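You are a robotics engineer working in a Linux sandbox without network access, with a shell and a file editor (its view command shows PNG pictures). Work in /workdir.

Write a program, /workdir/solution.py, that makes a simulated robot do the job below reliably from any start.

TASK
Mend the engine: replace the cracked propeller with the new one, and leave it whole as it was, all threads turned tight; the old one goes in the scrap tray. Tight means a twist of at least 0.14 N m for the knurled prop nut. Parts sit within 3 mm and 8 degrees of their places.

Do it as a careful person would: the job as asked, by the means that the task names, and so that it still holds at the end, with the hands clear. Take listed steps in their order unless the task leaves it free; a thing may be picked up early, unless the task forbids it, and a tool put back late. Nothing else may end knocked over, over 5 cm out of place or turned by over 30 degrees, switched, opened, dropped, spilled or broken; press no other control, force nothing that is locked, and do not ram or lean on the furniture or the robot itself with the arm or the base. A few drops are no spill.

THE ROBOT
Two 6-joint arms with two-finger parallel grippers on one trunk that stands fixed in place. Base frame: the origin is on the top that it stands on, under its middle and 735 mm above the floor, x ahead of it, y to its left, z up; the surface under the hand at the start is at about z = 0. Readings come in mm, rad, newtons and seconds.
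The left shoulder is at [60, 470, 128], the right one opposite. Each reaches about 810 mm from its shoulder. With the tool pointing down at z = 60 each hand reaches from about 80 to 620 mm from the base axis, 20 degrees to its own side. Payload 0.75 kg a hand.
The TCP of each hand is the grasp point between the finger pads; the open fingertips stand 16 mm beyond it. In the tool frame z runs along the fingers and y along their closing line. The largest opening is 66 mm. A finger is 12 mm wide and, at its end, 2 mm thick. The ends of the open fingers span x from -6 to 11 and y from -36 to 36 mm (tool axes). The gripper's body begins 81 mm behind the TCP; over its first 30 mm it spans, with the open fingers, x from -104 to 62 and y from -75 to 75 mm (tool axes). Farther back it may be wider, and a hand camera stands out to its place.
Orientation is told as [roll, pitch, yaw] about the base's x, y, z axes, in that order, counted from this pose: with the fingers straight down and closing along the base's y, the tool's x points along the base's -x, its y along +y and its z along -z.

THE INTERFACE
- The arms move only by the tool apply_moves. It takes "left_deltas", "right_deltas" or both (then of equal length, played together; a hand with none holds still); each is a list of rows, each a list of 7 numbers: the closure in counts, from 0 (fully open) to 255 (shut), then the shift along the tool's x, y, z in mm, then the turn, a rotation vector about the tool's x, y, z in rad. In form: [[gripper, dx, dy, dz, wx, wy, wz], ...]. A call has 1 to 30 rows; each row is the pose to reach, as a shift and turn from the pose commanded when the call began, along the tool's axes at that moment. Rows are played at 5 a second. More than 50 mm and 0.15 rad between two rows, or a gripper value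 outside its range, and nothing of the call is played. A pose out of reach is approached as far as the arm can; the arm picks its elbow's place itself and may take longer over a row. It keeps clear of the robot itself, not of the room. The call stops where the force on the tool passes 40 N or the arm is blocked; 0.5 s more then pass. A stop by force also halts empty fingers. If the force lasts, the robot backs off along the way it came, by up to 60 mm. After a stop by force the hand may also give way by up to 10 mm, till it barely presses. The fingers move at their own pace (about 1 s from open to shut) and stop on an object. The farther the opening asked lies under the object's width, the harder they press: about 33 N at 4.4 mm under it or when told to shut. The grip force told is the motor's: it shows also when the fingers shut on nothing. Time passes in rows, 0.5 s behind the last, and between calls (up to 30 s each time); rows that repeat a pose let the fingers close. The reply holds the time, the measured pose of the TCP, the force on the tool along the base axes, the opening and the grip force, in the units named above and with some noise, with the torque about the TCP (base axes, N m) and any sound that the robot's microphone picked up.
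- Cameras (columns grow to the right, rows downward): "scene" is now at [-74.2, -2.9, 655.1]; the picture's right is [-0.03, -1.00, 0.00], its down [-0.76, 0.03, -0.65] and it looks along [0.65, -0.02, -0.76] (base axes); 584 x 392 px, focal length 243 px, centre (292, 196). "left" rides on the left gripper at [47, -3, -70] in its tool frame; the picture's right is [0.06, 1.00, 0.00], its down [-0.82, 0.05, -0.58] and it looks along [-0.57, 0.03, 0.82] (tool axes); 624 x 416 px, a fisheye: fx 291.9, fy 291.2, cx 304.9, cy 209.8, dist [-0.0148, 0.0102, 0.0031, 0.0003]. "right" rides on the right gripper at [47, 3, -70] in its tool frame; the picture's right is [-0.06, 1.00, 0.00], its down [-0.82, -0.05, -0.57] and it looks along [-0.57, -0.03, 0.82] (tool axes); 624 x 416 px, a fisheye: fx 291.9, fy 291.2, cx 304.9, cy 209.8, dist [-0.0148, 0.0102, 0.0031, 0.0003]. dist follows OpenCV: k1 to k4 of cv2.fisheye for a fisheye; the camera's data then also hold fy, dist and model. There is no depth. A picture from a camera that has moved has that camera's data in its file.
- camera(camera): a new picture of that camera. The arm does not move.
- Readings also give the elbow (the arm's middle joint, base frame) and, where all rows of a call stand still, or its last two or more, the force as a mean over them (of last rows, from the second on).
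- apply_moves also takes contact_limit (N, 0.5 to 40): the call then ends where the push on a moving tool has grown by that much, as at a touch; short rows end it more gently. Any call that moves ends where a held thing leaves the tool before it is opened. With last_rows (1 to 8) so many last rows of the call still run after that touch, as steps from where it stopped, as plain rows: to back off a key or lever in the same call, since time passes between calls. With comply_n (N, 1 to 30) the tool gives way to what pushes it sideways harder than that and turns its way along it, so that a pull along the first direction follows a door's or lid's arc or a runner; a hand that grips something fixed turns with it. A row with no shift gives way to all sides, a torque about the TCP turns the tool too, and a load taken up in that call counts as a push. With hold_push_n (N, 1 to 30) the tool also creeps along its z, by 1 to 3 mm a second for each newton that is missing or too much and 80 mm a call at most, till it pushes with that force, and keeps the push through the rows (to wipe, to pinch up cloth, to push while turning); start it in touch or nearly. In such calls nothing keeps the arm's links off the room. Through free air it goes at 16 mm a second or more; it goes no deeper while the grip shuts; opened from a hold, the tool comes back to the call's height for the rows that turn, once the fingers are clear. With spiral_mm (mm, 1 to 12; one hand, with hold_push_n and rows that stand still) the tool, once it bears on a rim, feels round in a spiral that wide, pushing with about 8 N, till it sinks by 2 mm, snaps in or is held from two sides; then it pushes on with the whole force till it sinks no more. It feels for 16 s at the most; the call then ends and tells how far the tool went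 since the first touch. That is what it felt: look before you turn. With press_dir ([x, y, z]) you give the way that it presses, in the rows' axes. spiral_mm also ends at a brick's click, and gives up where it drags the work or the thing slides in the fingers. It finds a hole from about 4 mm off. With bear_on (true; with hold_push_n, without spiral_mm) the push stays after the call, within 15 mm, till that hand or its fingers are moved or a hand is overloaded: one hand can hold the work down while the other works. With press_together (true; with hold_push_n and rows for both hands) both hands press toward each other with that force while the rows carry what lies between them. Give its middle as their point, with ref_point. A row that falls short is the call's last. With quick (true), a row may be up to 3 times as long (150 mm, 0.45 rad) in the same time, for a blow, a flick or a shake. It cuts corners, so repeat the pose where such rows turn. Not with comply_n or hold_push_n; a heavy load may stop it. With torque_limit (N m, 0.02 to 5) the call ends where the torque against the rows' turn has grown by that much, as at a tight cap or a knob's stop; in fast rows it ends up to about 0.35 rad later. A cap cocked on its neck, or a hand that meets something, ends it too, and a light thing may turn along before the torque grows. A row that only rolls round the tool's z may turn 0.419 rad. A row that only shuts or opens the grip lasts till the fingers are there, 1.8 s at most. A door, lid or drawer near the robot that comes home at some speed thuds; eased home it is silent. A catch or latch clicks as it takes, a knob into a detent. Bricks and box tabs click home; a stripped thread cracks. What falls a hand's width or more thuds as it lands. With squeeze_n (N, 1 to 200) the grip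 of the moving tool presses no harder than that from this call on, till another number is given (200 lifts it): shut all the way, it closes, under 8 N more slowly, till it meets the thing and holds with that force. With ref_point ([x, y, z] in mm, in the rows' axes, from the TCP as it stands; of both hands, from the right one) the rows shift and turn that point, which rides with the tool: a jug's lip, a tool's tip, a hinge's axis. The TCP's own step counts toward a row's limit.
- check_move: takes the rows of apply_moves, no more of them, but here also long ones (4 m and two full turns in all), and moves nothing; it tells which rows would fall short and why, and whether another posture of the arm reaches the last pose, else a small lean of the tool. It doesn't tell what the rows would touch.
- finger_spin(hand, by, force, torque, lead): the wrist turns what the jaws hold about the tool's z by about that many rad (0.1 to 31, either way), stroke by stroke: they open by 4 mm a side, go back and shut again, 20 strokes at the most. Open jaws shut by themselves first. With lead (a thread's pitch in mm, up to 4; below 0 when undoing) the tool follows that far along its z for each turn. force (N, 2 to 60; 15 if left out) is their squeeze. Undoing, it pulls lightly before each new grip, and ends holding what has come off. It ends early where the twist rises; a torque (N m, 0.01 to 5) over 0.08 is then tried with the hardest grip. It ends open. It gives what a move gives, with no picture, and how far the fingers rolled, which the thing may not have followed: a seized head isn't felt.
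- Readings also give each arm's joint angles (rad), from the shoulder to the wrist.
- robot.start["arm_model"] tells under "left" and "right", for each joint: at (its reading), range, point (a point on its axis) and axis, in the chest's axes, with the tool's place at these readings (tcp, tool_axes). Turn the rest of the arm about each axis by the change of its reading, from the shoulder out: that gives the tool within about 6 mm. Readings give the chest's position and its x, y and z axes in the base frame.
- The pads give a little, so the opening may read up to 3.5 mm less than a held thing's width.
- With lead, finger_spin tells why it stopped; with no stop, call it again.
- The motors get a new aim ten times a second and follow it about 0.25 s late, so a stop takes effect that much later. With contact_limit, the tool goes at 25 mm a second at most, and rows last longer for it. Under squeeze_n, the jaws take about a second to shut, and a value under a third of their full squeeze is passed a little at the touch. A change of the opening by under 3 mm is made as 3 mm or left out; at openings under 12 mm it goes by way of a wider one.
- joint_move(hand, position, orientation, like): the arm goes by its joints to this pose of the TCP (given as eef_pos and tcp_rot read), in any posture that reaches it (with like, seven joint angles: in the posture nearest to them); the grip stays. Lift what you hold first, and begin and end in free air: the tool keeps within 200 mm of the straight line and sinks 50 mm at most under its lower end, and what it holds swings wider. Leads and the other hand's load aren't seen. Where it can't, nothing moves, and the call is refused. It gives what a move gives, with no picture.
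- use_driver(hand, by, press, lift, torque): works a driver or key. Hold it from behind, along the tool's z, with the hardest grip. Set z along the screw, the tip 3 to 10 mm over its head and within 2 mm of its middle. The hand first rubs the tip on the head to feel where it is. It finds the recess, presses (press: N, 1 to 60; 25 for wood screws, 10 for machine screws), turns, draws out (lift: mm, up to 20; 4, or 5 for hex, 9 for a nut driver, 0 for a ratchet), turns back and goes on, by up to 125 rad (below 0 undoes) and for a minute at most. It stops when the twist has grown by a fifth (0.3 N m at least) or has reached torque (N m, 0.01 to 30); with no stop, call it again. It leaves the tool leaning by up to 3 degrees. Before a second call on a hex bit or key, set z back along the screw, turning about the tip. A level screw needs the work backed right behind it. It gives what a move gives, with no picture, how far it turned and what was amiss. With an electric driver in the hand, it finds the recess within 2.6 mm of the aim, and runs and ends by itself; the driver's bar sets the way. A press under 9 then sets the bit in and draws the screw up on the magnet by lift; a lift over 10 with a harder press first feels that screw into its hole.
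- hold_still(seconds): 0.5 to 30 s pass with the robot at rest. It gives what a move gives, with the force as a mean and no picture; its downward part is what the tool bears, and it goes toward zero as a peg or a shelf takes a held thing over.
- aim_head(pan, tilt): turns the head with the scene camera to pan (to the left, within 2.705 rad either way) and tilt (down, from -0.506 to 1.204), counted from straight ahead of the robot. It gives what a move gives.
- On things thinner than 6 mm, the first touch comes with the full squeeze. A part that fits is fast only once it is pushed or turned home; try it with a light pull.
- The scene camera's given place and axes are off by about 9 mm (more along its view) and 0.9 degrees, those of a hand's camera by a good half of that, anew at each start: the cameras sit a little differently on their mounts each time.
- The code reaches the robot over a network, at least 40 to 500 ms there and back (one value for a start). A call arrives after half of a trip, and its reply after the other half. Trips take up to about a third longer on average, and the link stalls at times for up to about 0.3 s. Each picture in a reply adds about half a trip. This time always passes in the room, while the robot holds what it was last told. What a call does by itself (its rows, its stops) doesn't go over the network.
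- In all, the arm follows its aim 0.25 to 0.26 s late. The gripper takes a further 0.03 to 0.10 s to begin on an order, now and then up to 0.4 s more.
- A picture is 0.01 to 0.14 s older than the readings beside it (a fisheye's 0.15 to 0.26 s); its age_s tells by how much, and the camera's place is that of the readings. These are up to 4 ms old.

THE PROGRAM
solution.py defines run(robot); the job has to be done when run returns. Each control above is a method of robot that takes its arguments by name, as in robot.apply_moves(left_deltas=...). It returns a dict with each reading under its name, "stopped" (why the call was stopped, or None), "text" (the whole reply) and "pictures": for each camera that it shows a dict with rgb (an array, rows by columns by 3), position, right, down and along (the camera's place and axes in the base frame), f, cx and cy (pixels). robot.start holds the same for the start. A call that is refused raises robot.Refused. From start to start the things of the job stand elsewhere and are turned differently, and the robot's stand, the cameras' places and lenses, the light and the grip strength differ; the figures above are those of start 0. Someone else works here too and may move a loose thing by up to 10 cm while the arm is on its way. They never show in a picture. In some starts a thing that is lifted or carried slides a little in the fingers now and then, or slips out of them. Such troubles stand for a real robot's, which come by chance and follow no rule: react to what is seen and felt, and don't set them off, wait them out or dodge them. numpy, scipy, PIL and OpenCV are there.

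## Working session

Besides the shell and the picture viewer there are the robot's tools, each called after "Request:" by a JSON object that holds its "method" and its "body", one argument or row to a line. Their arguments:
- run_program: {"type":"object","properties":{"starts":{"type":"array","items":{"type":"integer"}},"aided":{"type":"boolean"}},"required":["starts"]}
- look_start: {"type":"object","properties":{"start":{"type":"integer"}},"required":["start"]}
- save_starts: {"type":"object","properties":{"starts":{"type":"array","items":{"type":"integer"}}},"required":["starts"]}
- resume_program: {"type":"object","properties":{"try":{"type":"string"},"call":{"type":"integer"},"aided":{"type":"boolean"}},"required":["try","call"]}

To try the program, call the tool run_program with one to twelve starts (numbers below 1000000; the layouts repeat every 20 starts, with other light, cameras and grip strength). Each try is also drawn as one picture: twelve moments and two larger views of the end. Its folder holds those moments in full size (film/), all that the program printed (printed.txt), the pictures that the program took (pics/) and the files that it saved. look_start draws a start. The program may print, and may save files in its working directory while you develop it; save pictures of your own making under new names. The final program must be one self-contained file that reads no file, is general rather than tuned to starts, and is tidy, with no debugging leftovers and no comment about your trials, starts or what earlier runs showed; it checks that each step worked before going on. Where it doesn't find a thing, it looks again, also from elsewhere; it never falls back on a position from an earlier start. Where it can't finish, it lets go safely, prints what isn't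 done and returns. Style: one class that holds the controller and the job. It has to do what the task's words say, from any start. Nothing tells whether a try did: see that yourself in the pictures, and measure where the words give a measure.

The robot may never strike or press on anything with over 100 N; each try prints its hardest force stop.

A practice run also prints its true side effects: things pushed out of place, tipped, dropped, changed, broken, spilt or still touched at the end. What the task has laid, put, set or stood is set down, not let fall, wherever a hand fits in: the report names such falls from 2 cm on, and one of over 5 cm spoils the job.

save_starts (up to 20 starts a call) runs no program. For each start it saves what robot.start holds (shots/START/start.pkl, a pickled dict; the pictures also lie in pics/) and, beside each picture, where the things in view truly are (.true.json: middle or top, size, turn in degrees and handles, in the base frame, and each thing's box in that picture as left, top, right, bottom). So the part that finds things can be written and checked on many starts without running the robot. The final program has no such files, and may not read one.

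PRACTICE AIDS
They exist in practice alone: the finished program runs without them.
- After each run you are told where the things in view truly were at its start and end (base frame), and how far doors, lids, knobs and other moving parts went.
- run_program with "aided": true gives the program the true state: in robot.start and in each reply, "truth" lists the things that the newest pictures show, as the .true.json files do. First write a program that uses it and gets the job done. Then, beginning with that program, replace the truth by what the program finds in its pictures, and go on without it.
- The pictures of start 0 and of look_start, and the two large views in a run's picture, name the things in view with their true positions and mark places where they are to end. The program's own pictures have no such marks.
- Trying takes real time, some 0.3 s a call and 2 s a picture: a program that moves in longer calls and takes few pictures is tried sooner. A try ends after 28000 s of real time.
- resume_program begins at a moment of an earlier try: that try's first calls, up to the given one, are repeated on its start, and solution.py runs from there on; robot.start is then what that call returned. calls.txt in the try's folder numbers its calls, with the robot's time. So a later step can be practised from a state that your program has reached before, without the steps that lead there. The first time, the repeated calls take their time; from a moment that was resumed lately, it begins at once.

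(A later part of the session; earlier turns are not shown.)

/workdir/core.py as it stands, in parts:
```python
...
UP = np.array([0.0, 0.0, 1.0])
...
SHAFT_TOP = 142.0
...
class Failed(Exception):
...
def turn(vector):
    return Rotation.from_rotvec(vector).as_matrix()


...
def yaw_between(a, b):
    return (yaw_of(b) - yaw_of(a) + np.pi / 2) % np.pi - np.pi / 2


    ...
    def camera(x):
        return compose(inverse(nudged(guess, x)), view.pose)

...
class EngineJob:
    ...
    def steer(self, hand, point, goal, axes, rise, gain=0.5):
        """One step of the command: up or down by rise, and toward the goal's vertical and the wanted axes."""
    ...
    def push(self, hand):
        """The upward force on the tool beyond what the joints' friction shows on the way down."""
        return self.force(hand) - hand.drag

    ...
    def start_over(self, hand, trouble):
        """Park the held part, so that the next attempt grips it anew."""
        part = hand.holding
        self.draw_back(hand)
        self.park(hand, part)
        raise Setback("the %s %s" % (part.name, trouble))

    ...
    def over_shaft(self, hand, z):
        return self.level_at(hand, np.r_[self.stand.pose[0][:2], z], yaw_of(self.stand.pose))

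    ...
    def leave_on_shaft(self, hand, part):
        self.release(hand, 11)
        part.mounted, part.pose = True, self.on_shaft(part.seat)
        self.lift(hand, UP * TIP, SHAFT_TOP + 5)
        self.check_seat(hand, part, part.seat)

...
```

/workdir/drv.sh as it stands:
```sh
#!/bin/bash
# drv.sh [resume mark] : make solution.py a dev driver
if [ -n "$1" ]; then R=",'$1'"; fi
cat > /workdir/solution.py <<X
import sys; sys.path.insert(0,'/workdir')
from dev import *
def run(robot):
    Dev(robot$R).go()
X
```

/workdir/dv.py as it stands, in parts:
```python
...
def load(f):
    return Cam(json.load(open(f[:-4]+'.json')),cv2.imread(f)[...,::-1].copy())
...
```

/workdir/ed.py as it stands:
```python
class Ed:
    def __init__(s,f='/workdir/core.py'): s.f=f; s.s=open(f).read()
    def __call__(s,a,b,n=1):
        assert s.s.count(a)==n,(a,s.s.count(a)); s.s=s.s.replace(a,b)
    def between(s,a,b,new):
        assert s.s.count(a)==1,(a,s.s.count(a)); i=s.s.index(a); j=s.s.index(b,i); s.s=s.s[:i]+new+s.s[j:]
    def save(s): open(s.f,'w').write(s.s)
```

```bash
cd /workdir && ls runs/037_start305/pics/*.png | sed 's/.*\///; s/.png//' | tr '\n' ' ' | cut -c 520-; cat mont.py; python3 - <<'E'
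from PIL import Image,ImageDraw
import glob
fs=[f for f in sorted(glob.glob('/workdir/runs/037_start305/pics/*_right.png')) if 466<=int(f.split('/')[-1][:3])<=660]
W,H=312,208
im=Image.new('RGB',(W*4,H*((len(fs)+3)//4)))
for i,f in enumerate(fs):
    t=Image.open(f).resize((W,H)); ImageDraw.Draw(t).text((3,3),f.split('/')[-1][:3],fill='yellow'); im.paste(t,(W*(i%4),H*(i//4)))
im.save('/tmp/m.png')
E
```

```text
ght 614_right 628_right 639_right 648_right 659_right 665_right 668_right 678_right 685_right 691_right 704_right 712_right 720_right 727_right 734_right 739_right 757_right 761_right 785_right 796_right 808_right 817_right 831_right 856_right 
import sys,cv2,numpy as np,glob
def mont(files,cols=2,scale=1.0,rot=True,out='/tmp/m.png',crop=None):
    ims=[]
    for f in files:
        im=cv2.imread(f) if isinstance(f,str) else f
        if isinstance(f,str) and rot and ('left' in f or 'right' in f): im=cv2.rotate(im,cv2.ROTATE_180)
        if crop: im=im[crop[1]:crop[3],crop[0]:crop[2]]
        im=cv2.resize(im,None,fx=scale,fy=scale,interpolation=cv2.INTER_CUBIC if scale>1 else cv2.INTER_AREA)
        if isinstance(f,str): cv2.putText(im,f.split('/')[-1][:-4],(3,14),0,0.5,(0,255,255),1)
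        ims.append(im)
    H=max(i.shape[0] for i in ims);W=max(i.shape[1] for i in ims)
    ims=[cv2.copyMakeBorder(i,0,H-i.shape[0],0,W-i.shape[1],0) for i in ims]
    while len(ims)%cols: ims.append(ims[0]*0)
    cv2.imwrite(out,np.vstack([np.hstack(ims[i:i+cols]) for i in range(0,len(ims),cols)]))
if __name__=='__main__':
    import argparse
    a=argparse.ArgumentParser();a.add_argument('f',nargs='+');a.add_argument('-c',type=int,default=2);a.add_argument('-s',type=float,default=1);a.add_argument('-n',action='store_true');a.add_argument('-o',default='/tmp/m.png');a.add_argument('-x',type=int,nargs=4)
    a=a.parse_args();mont(a.f,a.c,a.s,not a.n,a.o,a.x)
```

View /tmp/m.png

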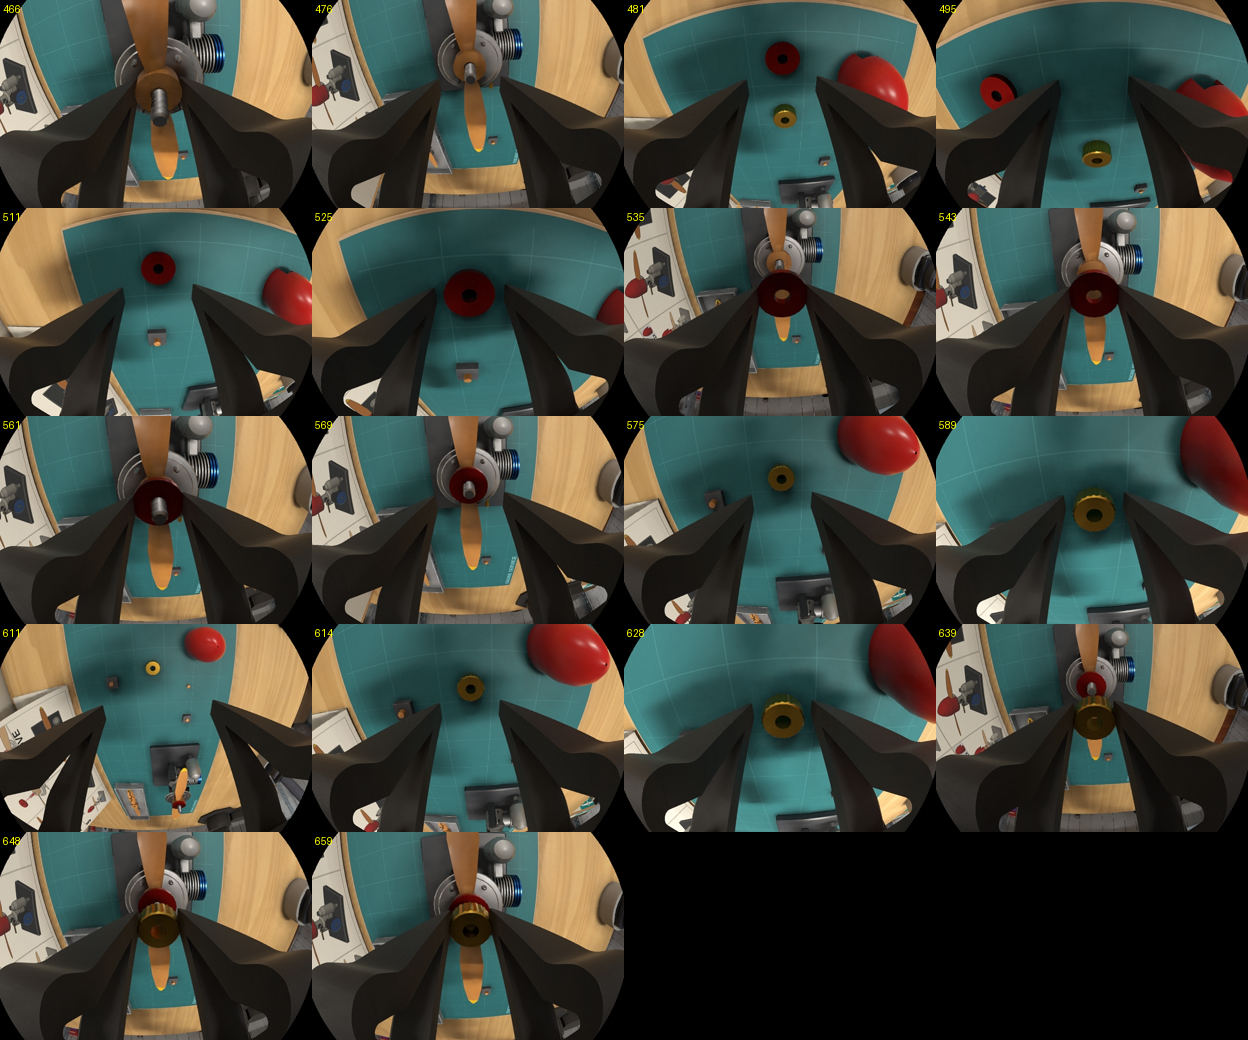

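```bash
cd /workdir && python3 - <<'E'
from PIL import Image,ImageDraw
import glob
fs=[f for f in sorted(glob.glob('/workdir/runs/037_start306/pics/*_right.png')) if 400<=int(f.split('/')[-1][:3])]
print(len(fs))
fs=fs[:36]
W,H=208,208
im=Image.new('RGB',(W*6,H*((len(fs)+5)//6)))
for i,f in enumerate(fs):
    t=Image.open(f).crop((104,0,520,416)).resize((W,H)); ImageDraw.Draw(t).text((3,3),f.split('/')[-1][:3],fill='yellow'); im.paste(t,(W*(i%6),H*(i//6)))
im.save('/tmp/m.png')
E
```

```text
36
```

View /tmp/m.png

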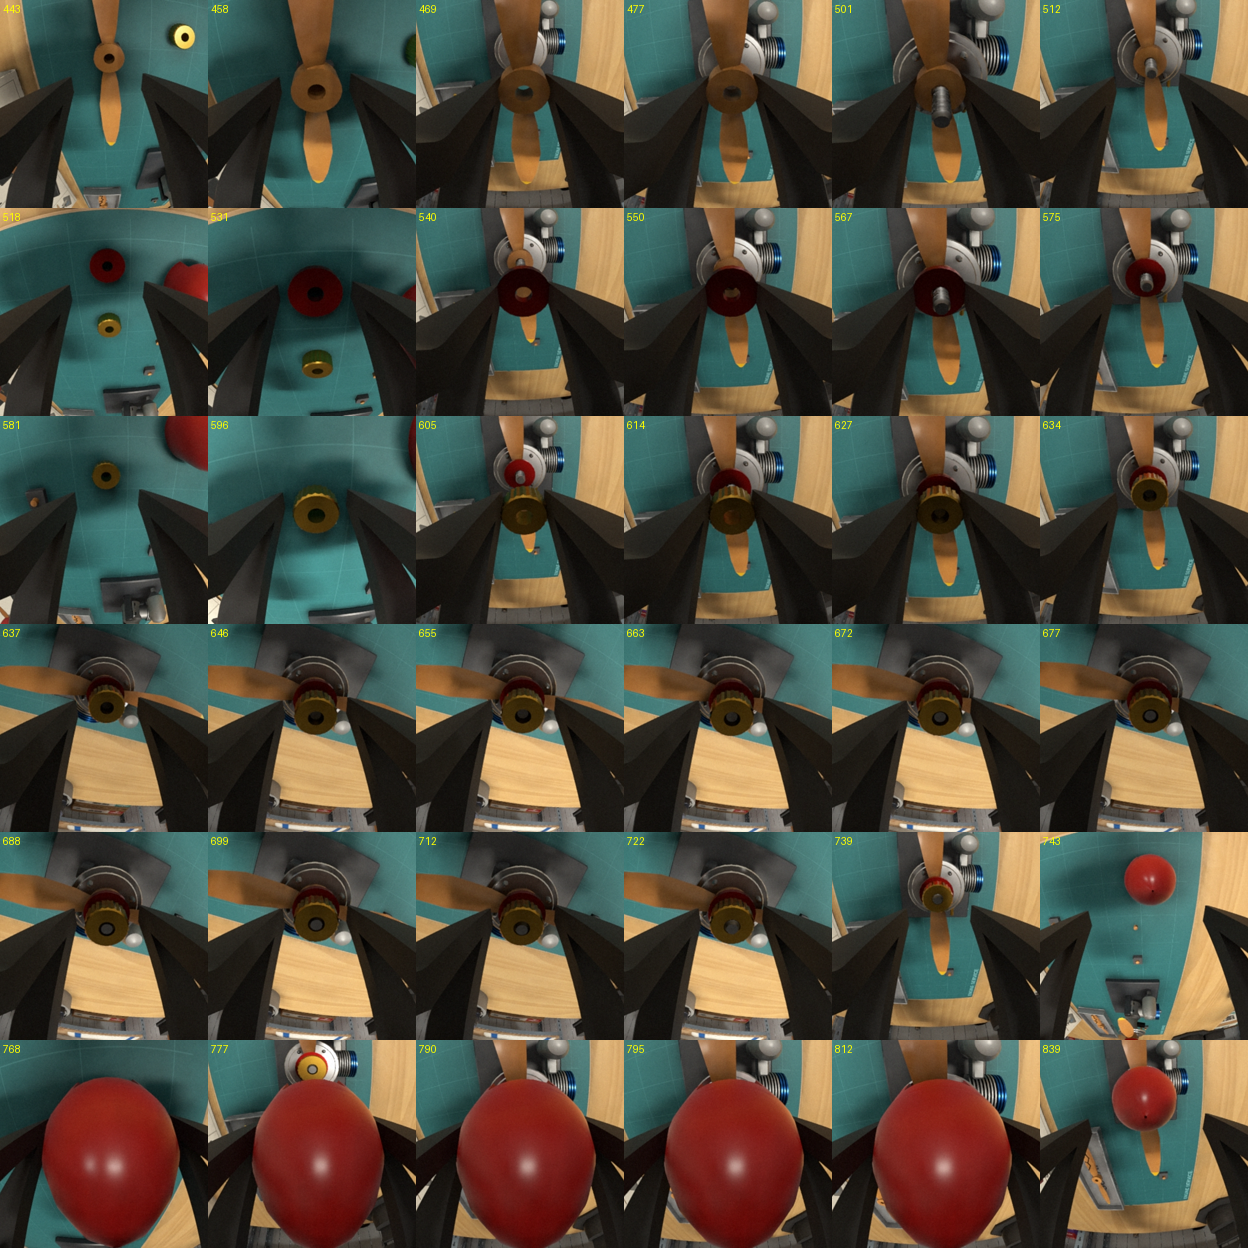

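View /workdir/runs/037_start302/film.png

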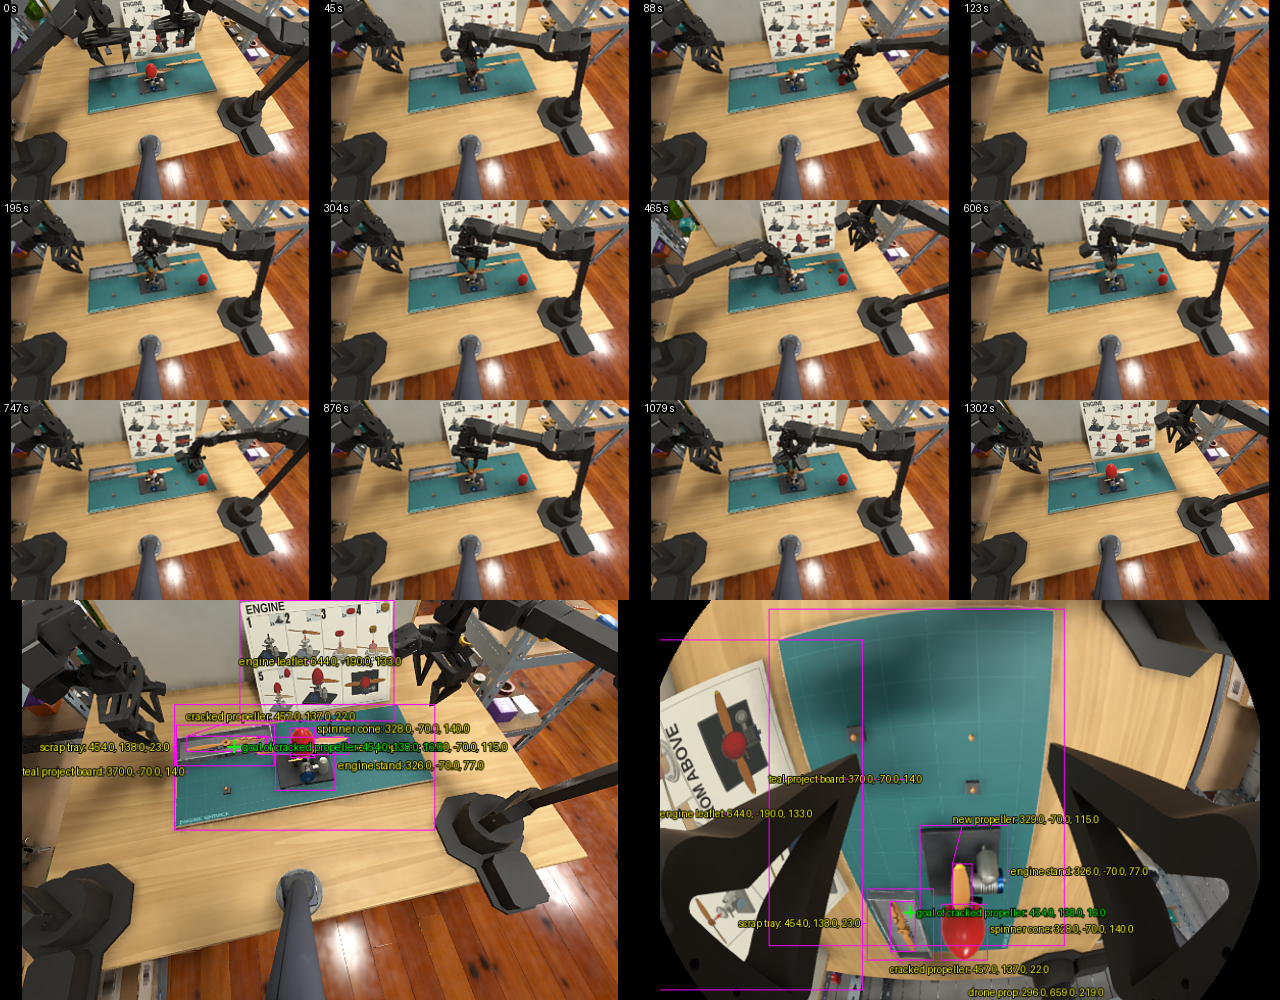

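```bash
cd /workdir && ls runs/037_start302/pics/*.png | sed 's/.*\///; s/.png//; s/_right/r/; s/_left/L/' | tr '\n' ' '
```

```text
000L 000r 000_scene 005r 006r 007r 011r 055r 095r 1005r 1016r 101r 1046r 117r 136r 141r 149r 165r 178r 184r 194r 200r 205r 217r 228r 236r 247r 261r 285r 309r 315r 339r 362r 367L 368L 372L 409L 410L 456L 462r 478r 489r 498r 526r 541r 546r 560r 570r 580r 602r 612r 617r 632r 641r 652r 665r 673r 676r 686r 695r 705r 713r 725r 745r 754r 763r 771r 789L 791L 793L 848r 859r 868r 877L 879L 881L 947r 951r 975r 984r 997r 
```

```bash
cd /workdir && cp core.py core_v8.py && python3 - <<'E'
from ed import Ed
rep=Ed()
rep('''            self.start_over(hand, "does not go over the shaft")
        self.leave_on_shaft(hand, part)
''','''            self.start_over(hand, "does not go over the shaft")
        for _ in range(5):
            if part.oblong and abs(yaw_between(self.held_pose(hand), self.stand.pose)) > 0.03:
                self.steer_held(hand, self.over_shaft(hand, part.seat), 0.0, 0.3)
        self.leave_on_shaft(hand, part)
''')
rep('''    def held_pose(self, hand):
''','''    def steer_held(self, hand, pose, rise, gain):
        self.steer(hand, hand.hold[0], pose[0], pose[1] @ hand.hold[1].T, rise, gain)

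    def held_pose(self, hand):
''')
rep('''                place, axes = self.over_shaft(hand, SHAFT_TOP)
                self.steer(hand, hand.hold[0], place + turn(UP * angle) @ [radius, 0, 0], axes @ hand.hold[1].T,
                           np.clip(0.3 * (self.push(hand) - 3), -1, 1.5), 0.7)
''','''                place, axes = self.over_shaft(hand, SHAFT_TOP)
                self.steer_held(hand, (place + turn(UP * angle) @ [radius, 0, 0], axes),
                                np.clip(0.3 * (self.push(hand) - 3), -1, 1.5), 0.7)
''')
rep('''            place, axes = self.over_shaft(hand, part.seat)
            self.steer(hand, hand.hold[0], place, axes @ hand.hold[1].T, -3.0 if self.push(hand) < 28 else -1.5, 0.3)
''','''            self.steer_held(hand, self.over_shaft(hand, part.seat), -3.0 if self.push(hand) < 28 else -1.5, 0.3)
''')
rep.save()
E
./drv.sh; cat solution.py
```

```text
import sys; sys.path.insert(0,'/workdir')
from dev import *
def run(robot):
    Dev(robot).go()
```

Request:
{"method": "run_program", "body": {
  "starts": [302,305,306],
  "aided": true
}}

```text
start 302: the program ran to its end; ended at 1062 s after 797 calls; force stops 0; side effects: none; picture: runs/038_start302/film.png
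truly, at the start (base frame, mm): engine stand middle [328.0, -70.0, 77.0], turned -90.0 degrees; new propeller middle [440.0, -290.0, 26.0], turned -90.0 degrees; spinner cone middle [330.0, -70.0, 140.0], turned -90.0 degrees; cracked propeller middle [330.0, -70.0, 115.0], turned -90.0 degrees; scrap tray top [460.0, 135.0, 16.0], turned -90.0 degrees; teal project board middle [370.0, -70.0, 14.0], turned -90.0 degrees; scrap tray middle [460.0, 135.0, 23.0], turned -90.0 degrees; engine leaflet middle [644.0, -190.0, 133.0], turned -89.0 degrees
truly, at the end (base frame, mm): engine stand middle [324.0, -76.0, 77.0], turned -90.0 degrees; new propeller middle [327.0, -76.0, 115.0], turned -90.0 degrees; spinner cone middle [326.0, -76.0, 140.0], turned -90.0 degrees; cracked propeller middle [458.0, 137.0, 22.0], turned -89.0 degrees; scrap tray top [453.0, 137.0, 16.0], turned -90.0 degrees; scrap tray middle [453.0, 137.0, 23.0], turned -90.0 degrees; teal project board middle [370.0, -70.0, 14.0], turned -90.0 degrees; engine leaflet middle [644.0, -190.0, 133.0], turned -89.0 degrees
The engine is mended.

start 305: the program ran to its end; ended at 983 s after 760 calls; force stops 0; side effects: none; picture: runs/038_start305/film.png
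truly, at the start (base frame, mm): engine stand middle [328.0, -20.0, 77.0], turned -90.0 degrees; new propeller middle [440.0, -240.0, 26.0], turned -90.0 degrees; spinner cone middle [330.0, -20.0, 140.0], turned -90.0 degrees; cracked propeller middle [330.0, -20.0, 115.0], turned -90.0 degrees; scrap tray top [460.0, 185.0, 16.0], turned -90.0 degrees; teal project board middle [370.0, -20.0, 14.0], turned -90.0 degrees; scrap tray middle [460.0, 185.0, 23.0], turned -90.0 degrees; engine leaflet middle [639.0, -38.0, 133.0], turned -91.0 degrees
truly, at the end (base frame, mm): engine stand middle [325.0, -24.0, 77.0], turned -91.0 degrees; new propeller middle [328.0, -24.0, 115.0], turned -91.0 degrees; spinner cone middle [327.0, -24.0, 140.0], turned -90.0 degrees; cracked propeller middle [459.0, 184.0, 22.0], turned -90.0 degrees; scrap tray top [458.0, 186.0, 16.0], turned -90.0 degrees; scrap tray middle [458.0, 186.0, 23.0], turned -90.0 degrees; teal project board middle [370.0, -20.0, 14.0], turned -90.0 degrees; engine leaflet middle [639.0, -38.0, 133.0], turned -91.0 degrees
The engine is mended.

start 306: the program ran to its end; ended at 1046 s after 801 calls; force stops 0; side effects: none; picture: runs/038_start306/film.png
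truly, at the start (base frame, mm): engine stand middle [328.0, -20.0, 77.0], turned -90.0 degrees; new propeller middle [440.0, -240.0, 26.0], turned -90.0 degrees; spinner cone middle [330.0, -20.0, 140.0], turned -90.0 degrees; cracked propeller middle [330.0, -20.0, 115.0], turned -90.0 degrees; scrap tray top [460.0, 185.0, 16.0], turned -90.0 degrees; teal project board middle [370.0, -20.0, 14.0], turned -90.0 degrees; scrap tray middle [460.0, 185.0, 23.0], turned -90.0 degrees; engine leaflet middle [643.0, -20.0, 133.0], turned -90.0 degrees
truly, at the end (base frame, mm): engine stand middle [323.0, -31.0, 77.0], turned -93.0 degrees; new propeller middle [326.0, -31.0, 115.0], turned -92.0 degrees; spinner cone middle [325.0, -31.0, 140.0], turned -94.0 degrees; cracked propeller middle [463.0, 186.0, 22.0], turned -91.0 degrees; scrap tray top [462.0, 187.0, 16.0], turned -90.0 degrees; scrap tray middle [462.0, 187.0, 23.0], turned -90.0 degrees; teal project board middle [370.0, -20.0, 14.0], turned -90.0 degrees; engine leaflet middle [643.0, -20.0, 133.0], turned -90.0 degrees; drone prop middle [296.0, 709.0, 219.0], turned -7.0 degrees
The engine is mended.
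```

```bash
cd /workdir && awk 'NR>=690 && NR<=860' runs/037_start302/calls.txt | awk '{printf "%s:%.1f%s ", $1, $2-p, ($4=="camera"?"C":""); p=$2}' | fold -w 200; echo; awk '/^== s8/{on=1}/^== s9/{on=0} on' runs/038_start302/dev.txt | grep -v TRUE| tail -n 32 | sed 's/  */ /g' | cut -c1-130
```

```text
690:910.5 691:1.1 692:1.9 693:3.7 694:1.6 695:2.9 696:0.1C 697:1.4 698:1.1 699:1.1 700:1.6 701:3.7 702:1.7 703:2.9 704:0.1C 705:1.9 706:6.3 707:1.0 708:1.1 709:1.0 710:1.7 711:3.1 712:0.2C 713:1.3 714
:1.1 715:1.0 716:1.7 717:4.0 718:1.1 719:1.1 720:1.0 721:1.1 722:1.1 723:1.1 724:1.1 725:1.0 726:1.1 727:1.9 728:3.4 729:0.2C 730:4.6 731:0.2C 732:2.2 733:0.2C 734:2.1 735:1.2 736:1.1 737:1.3 738:1.3 
739:1.1 740:1.0 741:1.1 742:1.1 743:1.0 744:1.1 745:1.1 746:1.1 747:1.2 748:1.1 749:1.0 750:1.1 751:1.0 752:1.1 753:1.1 754:1.0 755:1.1 756:1.1 757:1.0 758:1.1 759:1.0 760:1.1 761:1.1 762:1.0 763:1.1 
764:1.0 765:1.3 766:1.3 767:1.3 768:1.0 769:1.1 770:1.1 771:1.0 772:1.1 773:1.0 774:1.3 775:1.3 776:1.2 777:1.3 778:1.3 779:1.2 780:1.1 781:2.1 782:4.4 783:3.3 784:3.5 785:1.6 786:2.3 787:0.1C 788:2.0
 789:1.0 790:1.0 791:1.1 792:1.1 793:1.1 794:1.1 795:1.1 796:1.6 797:1.1 798:0.2C 799:1.9 800:1.0 801:1.1 802:1.1 803:1.0 804:1.1 805:1.6 806:1.1 807:0.2C 808:1.9 809:1.0 810:1.1 811:1.0 812:1.1 813:2
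.2 814:3.5 815:0.2C 816:4.6 817:0.2C 818:2.2 819:0.2C 820:2.1 821:1.5 822:1.3 823:1.2 824:1.3 825:1.1 826:1.0 827:1.1 828:1.1 829:1.1 830:1.1 831:1.0 832:1.1 833:1.0 834:1.1 835:1.1 836:1.0 837:1.1 83
8:1.1 839:1.0 840:1.1 841:1.1 842:1.0 843:1.1 844:1.1 845:1.0 846:1.1 847:1.0 848:1.1 849:1.1 850:1.0 851:1.1 852:1.1 853:1.0 854:1.1 855:1.3 856:1.3 857:1.2 858:1.3 859:1.2 860:1.1 
 #673 r [-44.1 -5.6 150.7] cz-0 Fz 1.8 Tz 0.02 op 35.3 
 view62 #674 r sure True sur [-0.1 0. -0.1] tool [-44.3 -5.6 150.6]
 see prop nut True [-43.2 -5.8 128.1] y-1.3 | stand [-43.4 -5.9 12. ] y-1.3
 #675 r [-44.4 -5.6 150.4] cz-1 Fz 1.5 Tz -0.02 op 35.3 
 #676 r [-44.5 -5.8 150.2] cz-1 Fz 1.1 Tz 0.01 op 35.3 
 #677 r [-43.6 -6.1 150.3] cz-2 Fz 1.0 Tz 0.02 op 35.3 
 #678 r [-43.7 -6. 150.3] cz-2 Fz 0.4 Tz -0.04 op 21.2 
 #679 r [-43. -6.1 149.5] cz-1 Fz 5.8 Tz 0.07 op 21.2 {'torque_limit': 0.1}
 #680 r [-42.9 -5.9 149.3] cz-1 Fz 3.7 Tz 0.03 op 35.3 
 #681 r [-43.2 -6.4 148.7] cz-0 Fz 2.3 Tz 0.0 op 35.3 
 view63 #682 r sure True sur [ 0.3 -0.1 -0. ] tool [-42.9 -6.5 148.6]
 see prop nut True [-43.1 -5.8 127.3] y-1.3 | stand [-43.3 -6. 12. ] y-1.3
 #683 r [-43.3 -6.1 148.6] cz-0 Fz -0.7 Tz -0.05 op 21.2 
 !! #684 stopped in row 16 (right hand): the torque grew by the amount asked; the commanded pose is now the measured one ['stopped
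 #684 r [-43.1 -6.1 148.2] cz0 Fz -0.2 Tz -0.21 op 21.2 {'torque_limit': 0.1}
 #685 r [-43.1 -6.1 148.3] cz-0 Fz -0.3 Tz 0.18 op 21.2 
 #686 r [-43.1 -6.1 148.2] cz0 Fz 0.1 Tz 0.21 op 21.2 
 #687 r [-43.1 -6.1 148.2] cz0 Fz -0.8 Tz 0.23 op 21.2 
 #688 r [-43.1 -6.1 148.2] cz0 Fz -0.3 Tz 0.26 op 21.2 
 #689 r [-43.1 -6.1 148.2] cz0 Fz 0.4 Tz 0.25 op 21.2 
 #690 r [-43.1 -6. 148.2] cz0 Fz 0.0 Tz 0.3 op 21.2 
 draw_up True friction 0.04
 #691 r [-43. -6. 148.2] cz0 Fz -1.3 Tz -0.03 op 35.3 
 #692 r [-43.5 -7.2 149.9] cz3 Fz -4.1 Tz 0.0 op 35.3 
 #693 r [-43.4 -7.2 153.2] cz5 Fz -3.5 Tz -0.01 op 35.3 
 #694 r [-42.3 -6. 160.7] cz2 Fz -3.7 Tz 0.03 op 35.3 
 #695 r [-42.8 -6.4 164.3] cz4 Fz -4.0 Tz 0.01 op 35.3 
 #696 r [-44.3 -7.7 193.9] cz6 Fz -3.5 Tz -0.03 op 35.3 
 #697 r [-43.9 -7.2 198.7] cz1 Fz -1.5 Tz 0.0 op 35.3 
 #698 r [-43.6 -6.5 188.1] cz2 Fz 3.2 Tz -0.03 op 35.3 
 view64 #699 r sure True sur [-1. -0.2 -0.1] tool [-44.6 -6.6 188. ]
 see prop nut True [-43.8 -5.9 126.1] y-0.1 | stand [-43.5 -5.9 12. ] y-0.1
```

```bash
cd /workdir && cat > solution.py <<'E'
def run(robot):
    s=robot.start
    print('start',s['right_ft_torque'],s['right_opening'],s['right_grip_force'],s['stopped'])
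    for i in range(16):
        o=robot.apply_moves(right_deltas=[[255,0,0,0,0,0,0.05]]*2)
        c=robot.camera(camera='right'); T=c['truth']; T=T['things'] if isinstance(T,dict) else T
        print(o['right_ft_torque'][2],o['right_opening'],round(o['right_tcp_rot'][2],3),[(t['name'][:6],t['yaw']) for t in T if t['name'] in('knurled prop nut','engine stand')])
E
```

```text
(no output)
```

Request:
{"method": "resume_program", "body": {
  "try": "037_start302",
  "call": 717,
  "aided": true
}}

```text
start 302: the program ran to its end; ended at 982 s after 32 calls; force stops 0; side effects: en nut is still touched; picture: runs/039_start302/film.png
truly, at the start (base frame, mm): engine stand middle [328.0, -70.0, 77.0], turned -90.0 degrees; new propeller middle [440.0, -290.0, 26.0], turned -90.0 degrees; spinner cone middle [330.0, -70.0, 140.0], turned -90.0 degrees; cracked propeller middle [330.0, -70.0, 115.0], turned -90.0 degrees; scrap tray top [460.0, 135.0, 16.0], turned -90.0 degrees; teal project board middle [370.0, -70.0, 14.0], turned -90.0 degrees; scrap tray middle [460.0, 135.0, 23.0], turned -90.0 degrees; engine leaflet middle [644.0, -190.0, 133.0], turned -89.0 degrees
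truly, at the end (base frame, mm): engine stand middle [326.0, -71.0, 77.0], turned -91.0 degrees; new propeller middle [329.0, -71.0, 115.0], turned -90.0 degrees; prop washer middle [328.0, -71.0, 124.0], turned -89.0 degrees; knurled prop nut middle [328.0, -71.0, 133.0], turned 107.0 degrees; spinner cone middle [289.0, -351.0, 46.0], turned -89.0 degrees; cracked propeller middle [457.0, 137.0, 22.0], turned -90.0 degrees; scrap tray top [454.0, 138.0, 16.0], turned -90.0 degrees; teal project board middle [370.0, -70.0, 14.0], turned -90.0 degrees; scrap tray middle [454.0, 138.0, 23.0], turned -90.0 degrees; engine leaflet middle [644.0, -190.0, 133.0], turned -89.0 degrees
start [-0.19, -0.09, -0.19] 22.7 33.5 stopped in row 17 (right hand): the torque grew by the amount asked; the commanded pose is now the measured one
0.16 22.7 1.283 [('engine', -90.0), ('knurle', 120.0)]
0.22 22.7 1.236 [('engine', -90.0), ('knurle', 117.0)]
0.22 22.7 1.19 [('engine', -90.0), ('knurle', 115.0)]
0.22 22.7 1.138 [('engine', -90.0), ('knurle', 112.0)]
0.27 22.7 1.091 [('engine', -90.0), ('knurle', 110.0)]
0.32 22.7 1.04 [('engine', -90.0), ('knurle', 108.0)]
0.24 22.7 0.984 [('engine', -90.0), ('knurle', 108.0)]
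0.2 22.7 0.934 [('engine', -90.0), ('knurle', 108.0)]
0.13 22.3 0.878 [('engine', -90.0), ('knurle', 108.0)]
0.1 22.3 0.824 [('engine', -90.0), ('knurle', 108.0)]
-0.07 21.6 0.756 [('engine', -90.0), ('knurle', 108.0)]
0.08 21.2 0.717 [('engine', -90.0), ('knurle', 108.0)]
0.16 21.2 0.681 [('engine', -90.0), ('knurle', 108.0)]
0.32 21.2 0.653 [('engine', -90.0), ('knurle', 108.0)]
0.43 21.2 0.607 [('engine', -90.0), ('knurle', 108.0)]
0.52 21.2 0.571 [('engine', -91.0), ('knurle', 107.0)]
```

```bash
cd /workdir && awk 'NR>=859 && NR<=900' runs/037_start302/calls.txt | awk '{printf "%s:%.1f%s ", $1, $2-p, ($4=="camera"?"C":""); p=$2}' | fold -w 200; cat > solution.py <<'E'
def run(robot):
    s=robot.start
    print('start',s['right_ft_torque'],s['right_opening'],s['right_grip_force'],s['right_tcp_rot'],s['stopped'])
    c=robot.camera(camera='right'); T=c['truth']; T=T['things'] if isinstance(T,dict) else T
    print([(t['name'][:6],t['yaw']) for t in T if t['name'] in('knurled prop nut','engine stand')])
E
python3 - <<'E'
from PIL import Image,ImageDraw
fs=['/workdir/runs/037_start302/pics/%s_right.png'%n for n in (763,771,848,859,868,947)]
W,H=416,416
im=Image.new('RGB',(W*3,H*2))
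for i,f in enumerate(fs):
    t=Image.open(f).crop((204,60,412,268)).resize((W,H),Image.BICUBIC); ImageDraw.Draw(t).text((3,3),f.split('/')[-1][:3],fill='yellow'); im.paste(t,(W*(i%3),H*(i//3)))
im.save('/tmp/m.png')
E
```

```text
859:1141.6 860:1.1 861:1.0 862:1.1 863:1.0 864:1.1 865:1.3 866:1.3 867:1.2 868:1.3 869:1.2 870:1.3 871:1.0 872:2.1 873:4.5 874:3.1 875:3.5 876:1.6 877:1.3 878:1.3 879:1.3 880:1.3 881:1.3 882:3.6 883:1
.1 884:0.1C 885:2.5 886:2.9 887:1.5 888:0.2C 889:1.3 890:1.3 891:1.3 892:1.3 893:1.2 894:1.3 895:1.2 896:1.3 897:1.3 898:1.4 899:1.3 900:1.2 
```

Request:
{"method": "resume_program", "body": {
  "try": "037_start302",
  "call": 726,
  "aided": true
}}

```text
start 302: the program ran to its end; ended at 971 s after 1 calls; force stops 0; side effects: en nut is still touched; picture: runs/040_start302/film.png
truly, at the start (base frame, mm): engine stand middle [328.0, -70.0, 77.0], turned -90.0 degrees; new propeller middle [440.0, -290.0, 26.0], turned -90.0 degrees; spinner cone middle [330.0, -70.0, 140.0], turned -90.0 degrees; cracked propeller middle [330.0, -70.0, 115.0], turned -90.0 degrees; scrap tray top [460.0, 135.0, 16.0], turned -90.0 degrees; teal project board middle [370.0, -70.0, 14.0], turned -90.0 degrees; scrap tray middle [460.0, 135.0, 23.0], turned -90.0 degrees; engine leaflet middle [644.0, -190.0, 133.0], turned -89.0 degrees
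truly, at the end (base frame, mm): engine stand middle [326.0, -71.0, 77.0], turned -90.0 degrees; new propeller middle [329.0, -71.0, 115.0], turned -90.0 degrees; prop washer middle [329.0, -70.0, 124.0], turned -89.0 degrees; knurled prop nut middle [328.0, -71.0, 133.0], turned 108.0 degrees; spinner cone middle [289.0, -351.0, 46.0], turned -89.0 degrees; cracked propeller middle [457.0, 137.0, 22.0], turned -90.0 degrees; scrap tray top [454.0, 138.0, 16.0], turned -90.0 degrees; teal project board middle [370.0, -70.0, 14.0], turned -90.0 degrees; scrap tray middle [454.0, 138.0, 23.0], turned -90.0 degrees; engine leaflet middle [644.0, -190.0, 133.0], turned -89.0 degrees
start [-0.12, 0.15, 0.13] 22.3 33.5 [0.081, -0.004, 0.876] None
[('engine', -90.0), ('knurle', 108.0)]
```

Request:
{"method": "resume_program", "body": {
  "try": "037_start302",
  "call": 812,
  "aided": true
}}

```text
start 302: the program ran to its end; ended at 1083 s after 1 calls; force stops 0; side effects: en nut is still touched; picture: runs/041_start302/film.png
truly, at the start (base frame, mm): engine stand middle [328.0, -70.0, 77.0], turned -90.0 degrees; new propeller middle [440.0, -290.0, 26.0], turned -90.0 degrees; spinner cone middle [330.0, -70.0, 140.0], turned -90.0 degrees; cracked propeller middle [330.0, -70.0, 115.0], turned -90.0 degrees; scrap tray top [460.0, 135.0, 16.0], turned -90.0 degrees; teal project board middle [370.0, -70.0, 14.0], turned -90.0 degrees; scrap tray middle [460.0, 135.0, 23.0], turned -90.0 degrees; engine leaflet middle [644.0, -190.0, 133.0], turned -89.0 degrees
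truly, at the end (base frame, mm): engine stand middle [326.0, -71.0, 77.0], turned -90.0 degrees; new propeller middle [329.0, -71.0, 115.0], turned -90.0 degrees; prop washer middle [329.0, -70.0, 124.0], turned -89.0 degrees; knurled prop nut middle [328.0, -71.0, 133.0], turned 123.0 degrees; spinner cone middle [289.0, -351.0, 46.0], turned -89.0 degrees; cracked propeller middle [457.0, 137.0, 22.0], turned -90.0 degrees; scrap tray top [454.0, 138.0, 16.0], turned -90.0 degrees; teal project board middle [370.0, -70.0, 14.0], turned -90.0 degrees; scrap tray middle [454.0, 138.0, 23.0], turned -90.0 degrees; engine leaflet middle [644.0, -190.0, 133.0], turned -89.0 degrees; drone prop middle [296.0, 659.0, 219.0], turned -7.0 degrees
start [-0.09, 0.17, 0.15] 21.2 33.5 [-0.059, -0.049, -2.965] None
[('engine', -90.0), ('knurle', 123.0)]
```

```bash
cd /workdir && python3 - <<'E'
import pickle,glob,re,numpy as np
for d in sorted(glob.glob('runs/034_*')+glob.glob('runs/028_*')+glob.glob('runs/038_*')):
    T=open(d+'/dev.txt').read()
    m={int(a):int(b) for a,b in re.findall(r'== s(\d+) #(\d+)',T)}
    L=pickle.load(open(d+'/log.pkl','rb'))
    out=d[5:]
    for s in (2,8):
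        R=[o for n,k,a,o in L if m[s]<n<=m[s+1] and k=='apply_moves' and o['right_eef_pos'][2]>135 and o['right_eef_pos'][2]<175]
        q=[o['right_joint angles'][6] for o in R]
        out+=' s%d q7 %.2f..%.2f'%(s,min(q),max(q))
    ops=[(o['right_opening'],o['stopped']) for n,k,a,o in L if m[8]<n<=m[9] and 'torque_limit' in a]
    out+=' '+' '.join('%.1f%s'%(a,'S' if b else '') for a,b in ops)
    print(out)
E
```

```text
028_start103 s2 q7 -2.52..1.42 s8 q7 -2.52..1.42 21.3 21.3 21.3 21.3 21.3 21.3 21.3 21.3 21.3 21.3S
028_start117 s2 q7 -2.56..1.38 s8 q7 -2.55..1.38 21.2 21.2 21.2 21.2 21.2 21.2 21.2 21.2 21.2 21.2S
028_start122 s2 q7 -2.55..1.38 s8 q7 -2.55..1.39 21.1 21.1 21.1 21.1 21.1 21.1 21.1 21.1 21.1 21.1S
028_start131 s2 q7 -2.60..1.33 s8 q7 -2.60..1.34 21.3 21.3 21.3 21.3 21.3 21.3 21.3 21.3 21.3 21.3S
028_start132 s2 q7 -2.52..1.42 s8 q7 -2.52..1.42 21.3 21.1 21.1 21.1 21.1 21.1 21.1 21.1 21.1 21.1S
028_start135 s2 q7 -2.57..1.37 s8 q7 -2.57..1.37 21.2 21.2 21.2 21.2 21.2 21.2 21.2 21.2 21.2 21.2S
028_start136 s2 q7 -2.54..1.40 s8 q7 -2.54..1.40 21.1 21.1 21.1 21.1 21.1 21.1 21.1 21.1 21.1 21.1S
028_start138 s2 q7 -2.53..1.41 s8 q7 -2.52..1.41 21.2 21.2 21.2 21.2 21.2 21.2 21.2 21.2 21.2 21.2S
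028_start140 s2 q7 -2.50..1.44 s8 q7 -2.50..1.44 21.1 21.1 21.1 21.4 21.4 21.1 21.1 21.1 21.1 21.1S
028_start149 s2 q7 -2.52..1.42 s8 q7 -2.52..1.42 21.1 21.1 21.1 21.1 21.1 21.1 21.1 21.1 21.1 21.1S
028_start152 s2 q7 -2.52..1.42 s8 q7 -2.52..1.41 22.4 22.4 22.4 22.4 22.4 22.4 22.6 22.4 22.6 22.4S
028_start156 s2 q7 -2.54..1.40 s8 q7 -2.54..1.40 21.2 21.2 21.2 21.2 21.2 21.2 21.2 21.2 21.2 21.2S
034_start202 s2 q7 -2.55..1.38 s8 q7 -2.55..1.39 21.2 21.2 21.2 21.2 21.2 21.2 21.2 21.2 21.2 21.2S
034_start203 s2 q7 -2.52..1.41 s8 q7 -2.52..1.41 21.3 21.2 21.2 21.2 21.2 21.2 21.2 21.2 21.2 21.2S
034_start204 s2 q7 -2.54..1.39 s8 q7 -2.54..1.53 21.3 21.3 21.3 21.3 21.3 21.3 21.3 21.3 21.3 21.3S
034_start205 s2 q7 -2.58..1.36 s8 q7 -2.57..1.50 21.1 21.1 21.1 21.1 21.1 21.1 21.1 21.1 21.1 21.1S
034_start206 s2 q7 -2.46..1.49 s8 q7 -2.45..1.48 21.1 21.1 21.1 21.1 21.1 21.1 21.1 21.1 21.1 21.1 21.1S
034_start207 s2 q7 -2.46..1.48 s8 q7 -2.46..1.48 21.2 21.2 21.2 21.2 21.2 21.2 21.2 21.2 21.2 21.2S
034_start208 s2 q7 -2.57..1.36 s8 q7 -2.56..1.37 21.3 21.3 21.3 21.3 21.3 21.3 21.3 21.3 21.3 21.3S
034_start209 s2 q7 -2.52..1.42 s8 q7 -2.52..1.42 21.1 21.1 21.1 21.1 21.1 21.1 21.1 21.1 21.1 21.1S
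034_start210 s2 q7 -2.49..1.44 s8 q7 -2.48..1.59 21.2 21.2 21.2 21.2 21.2 21.2 21.2 21.2 21.2 21.2S
034_start211 s2 q7 -2.60..1.33 s8 q7 -2.60..1.34 21.1 21.1 21.1 21.4 21.1 21.4 21.4 21.1 21.4 21.1S
034_start212 s2 q7 -2.52..1.42 s8 q7 -2.52..1.42 21.3 21.2 21.2 21.2 21.2 21.2 21.2 21.2 21.2 21.2S
034_start213 s2 q7 -2.48..1.45 s8 q7 -2.48..1.60 21.2 21.2 21.2 21.2 21.2 21.2 21.2 21.2 21.2 21.2S
038_start302 s2 q7 -2.55..1.38 s8 q7 -2.55..1.39 21.2 21.2 21.2 21.2 21.2 21.2 21.2 21.2 21.2 21.2S
038_start305 s2 q7 -2.57..1.36 s8 q7 -2.57..1.36 21.3 21.3 21.3 21.3 21.3 21.3 21.3 21.3 21.3 21.3S
038_start306 s2 q7 -2.46..1.48 s8 q7 -2.46..1.48 22.7 22.7 22.7 22.7 22.3 21.2 21.2 21.2 21.2 21.2S
```

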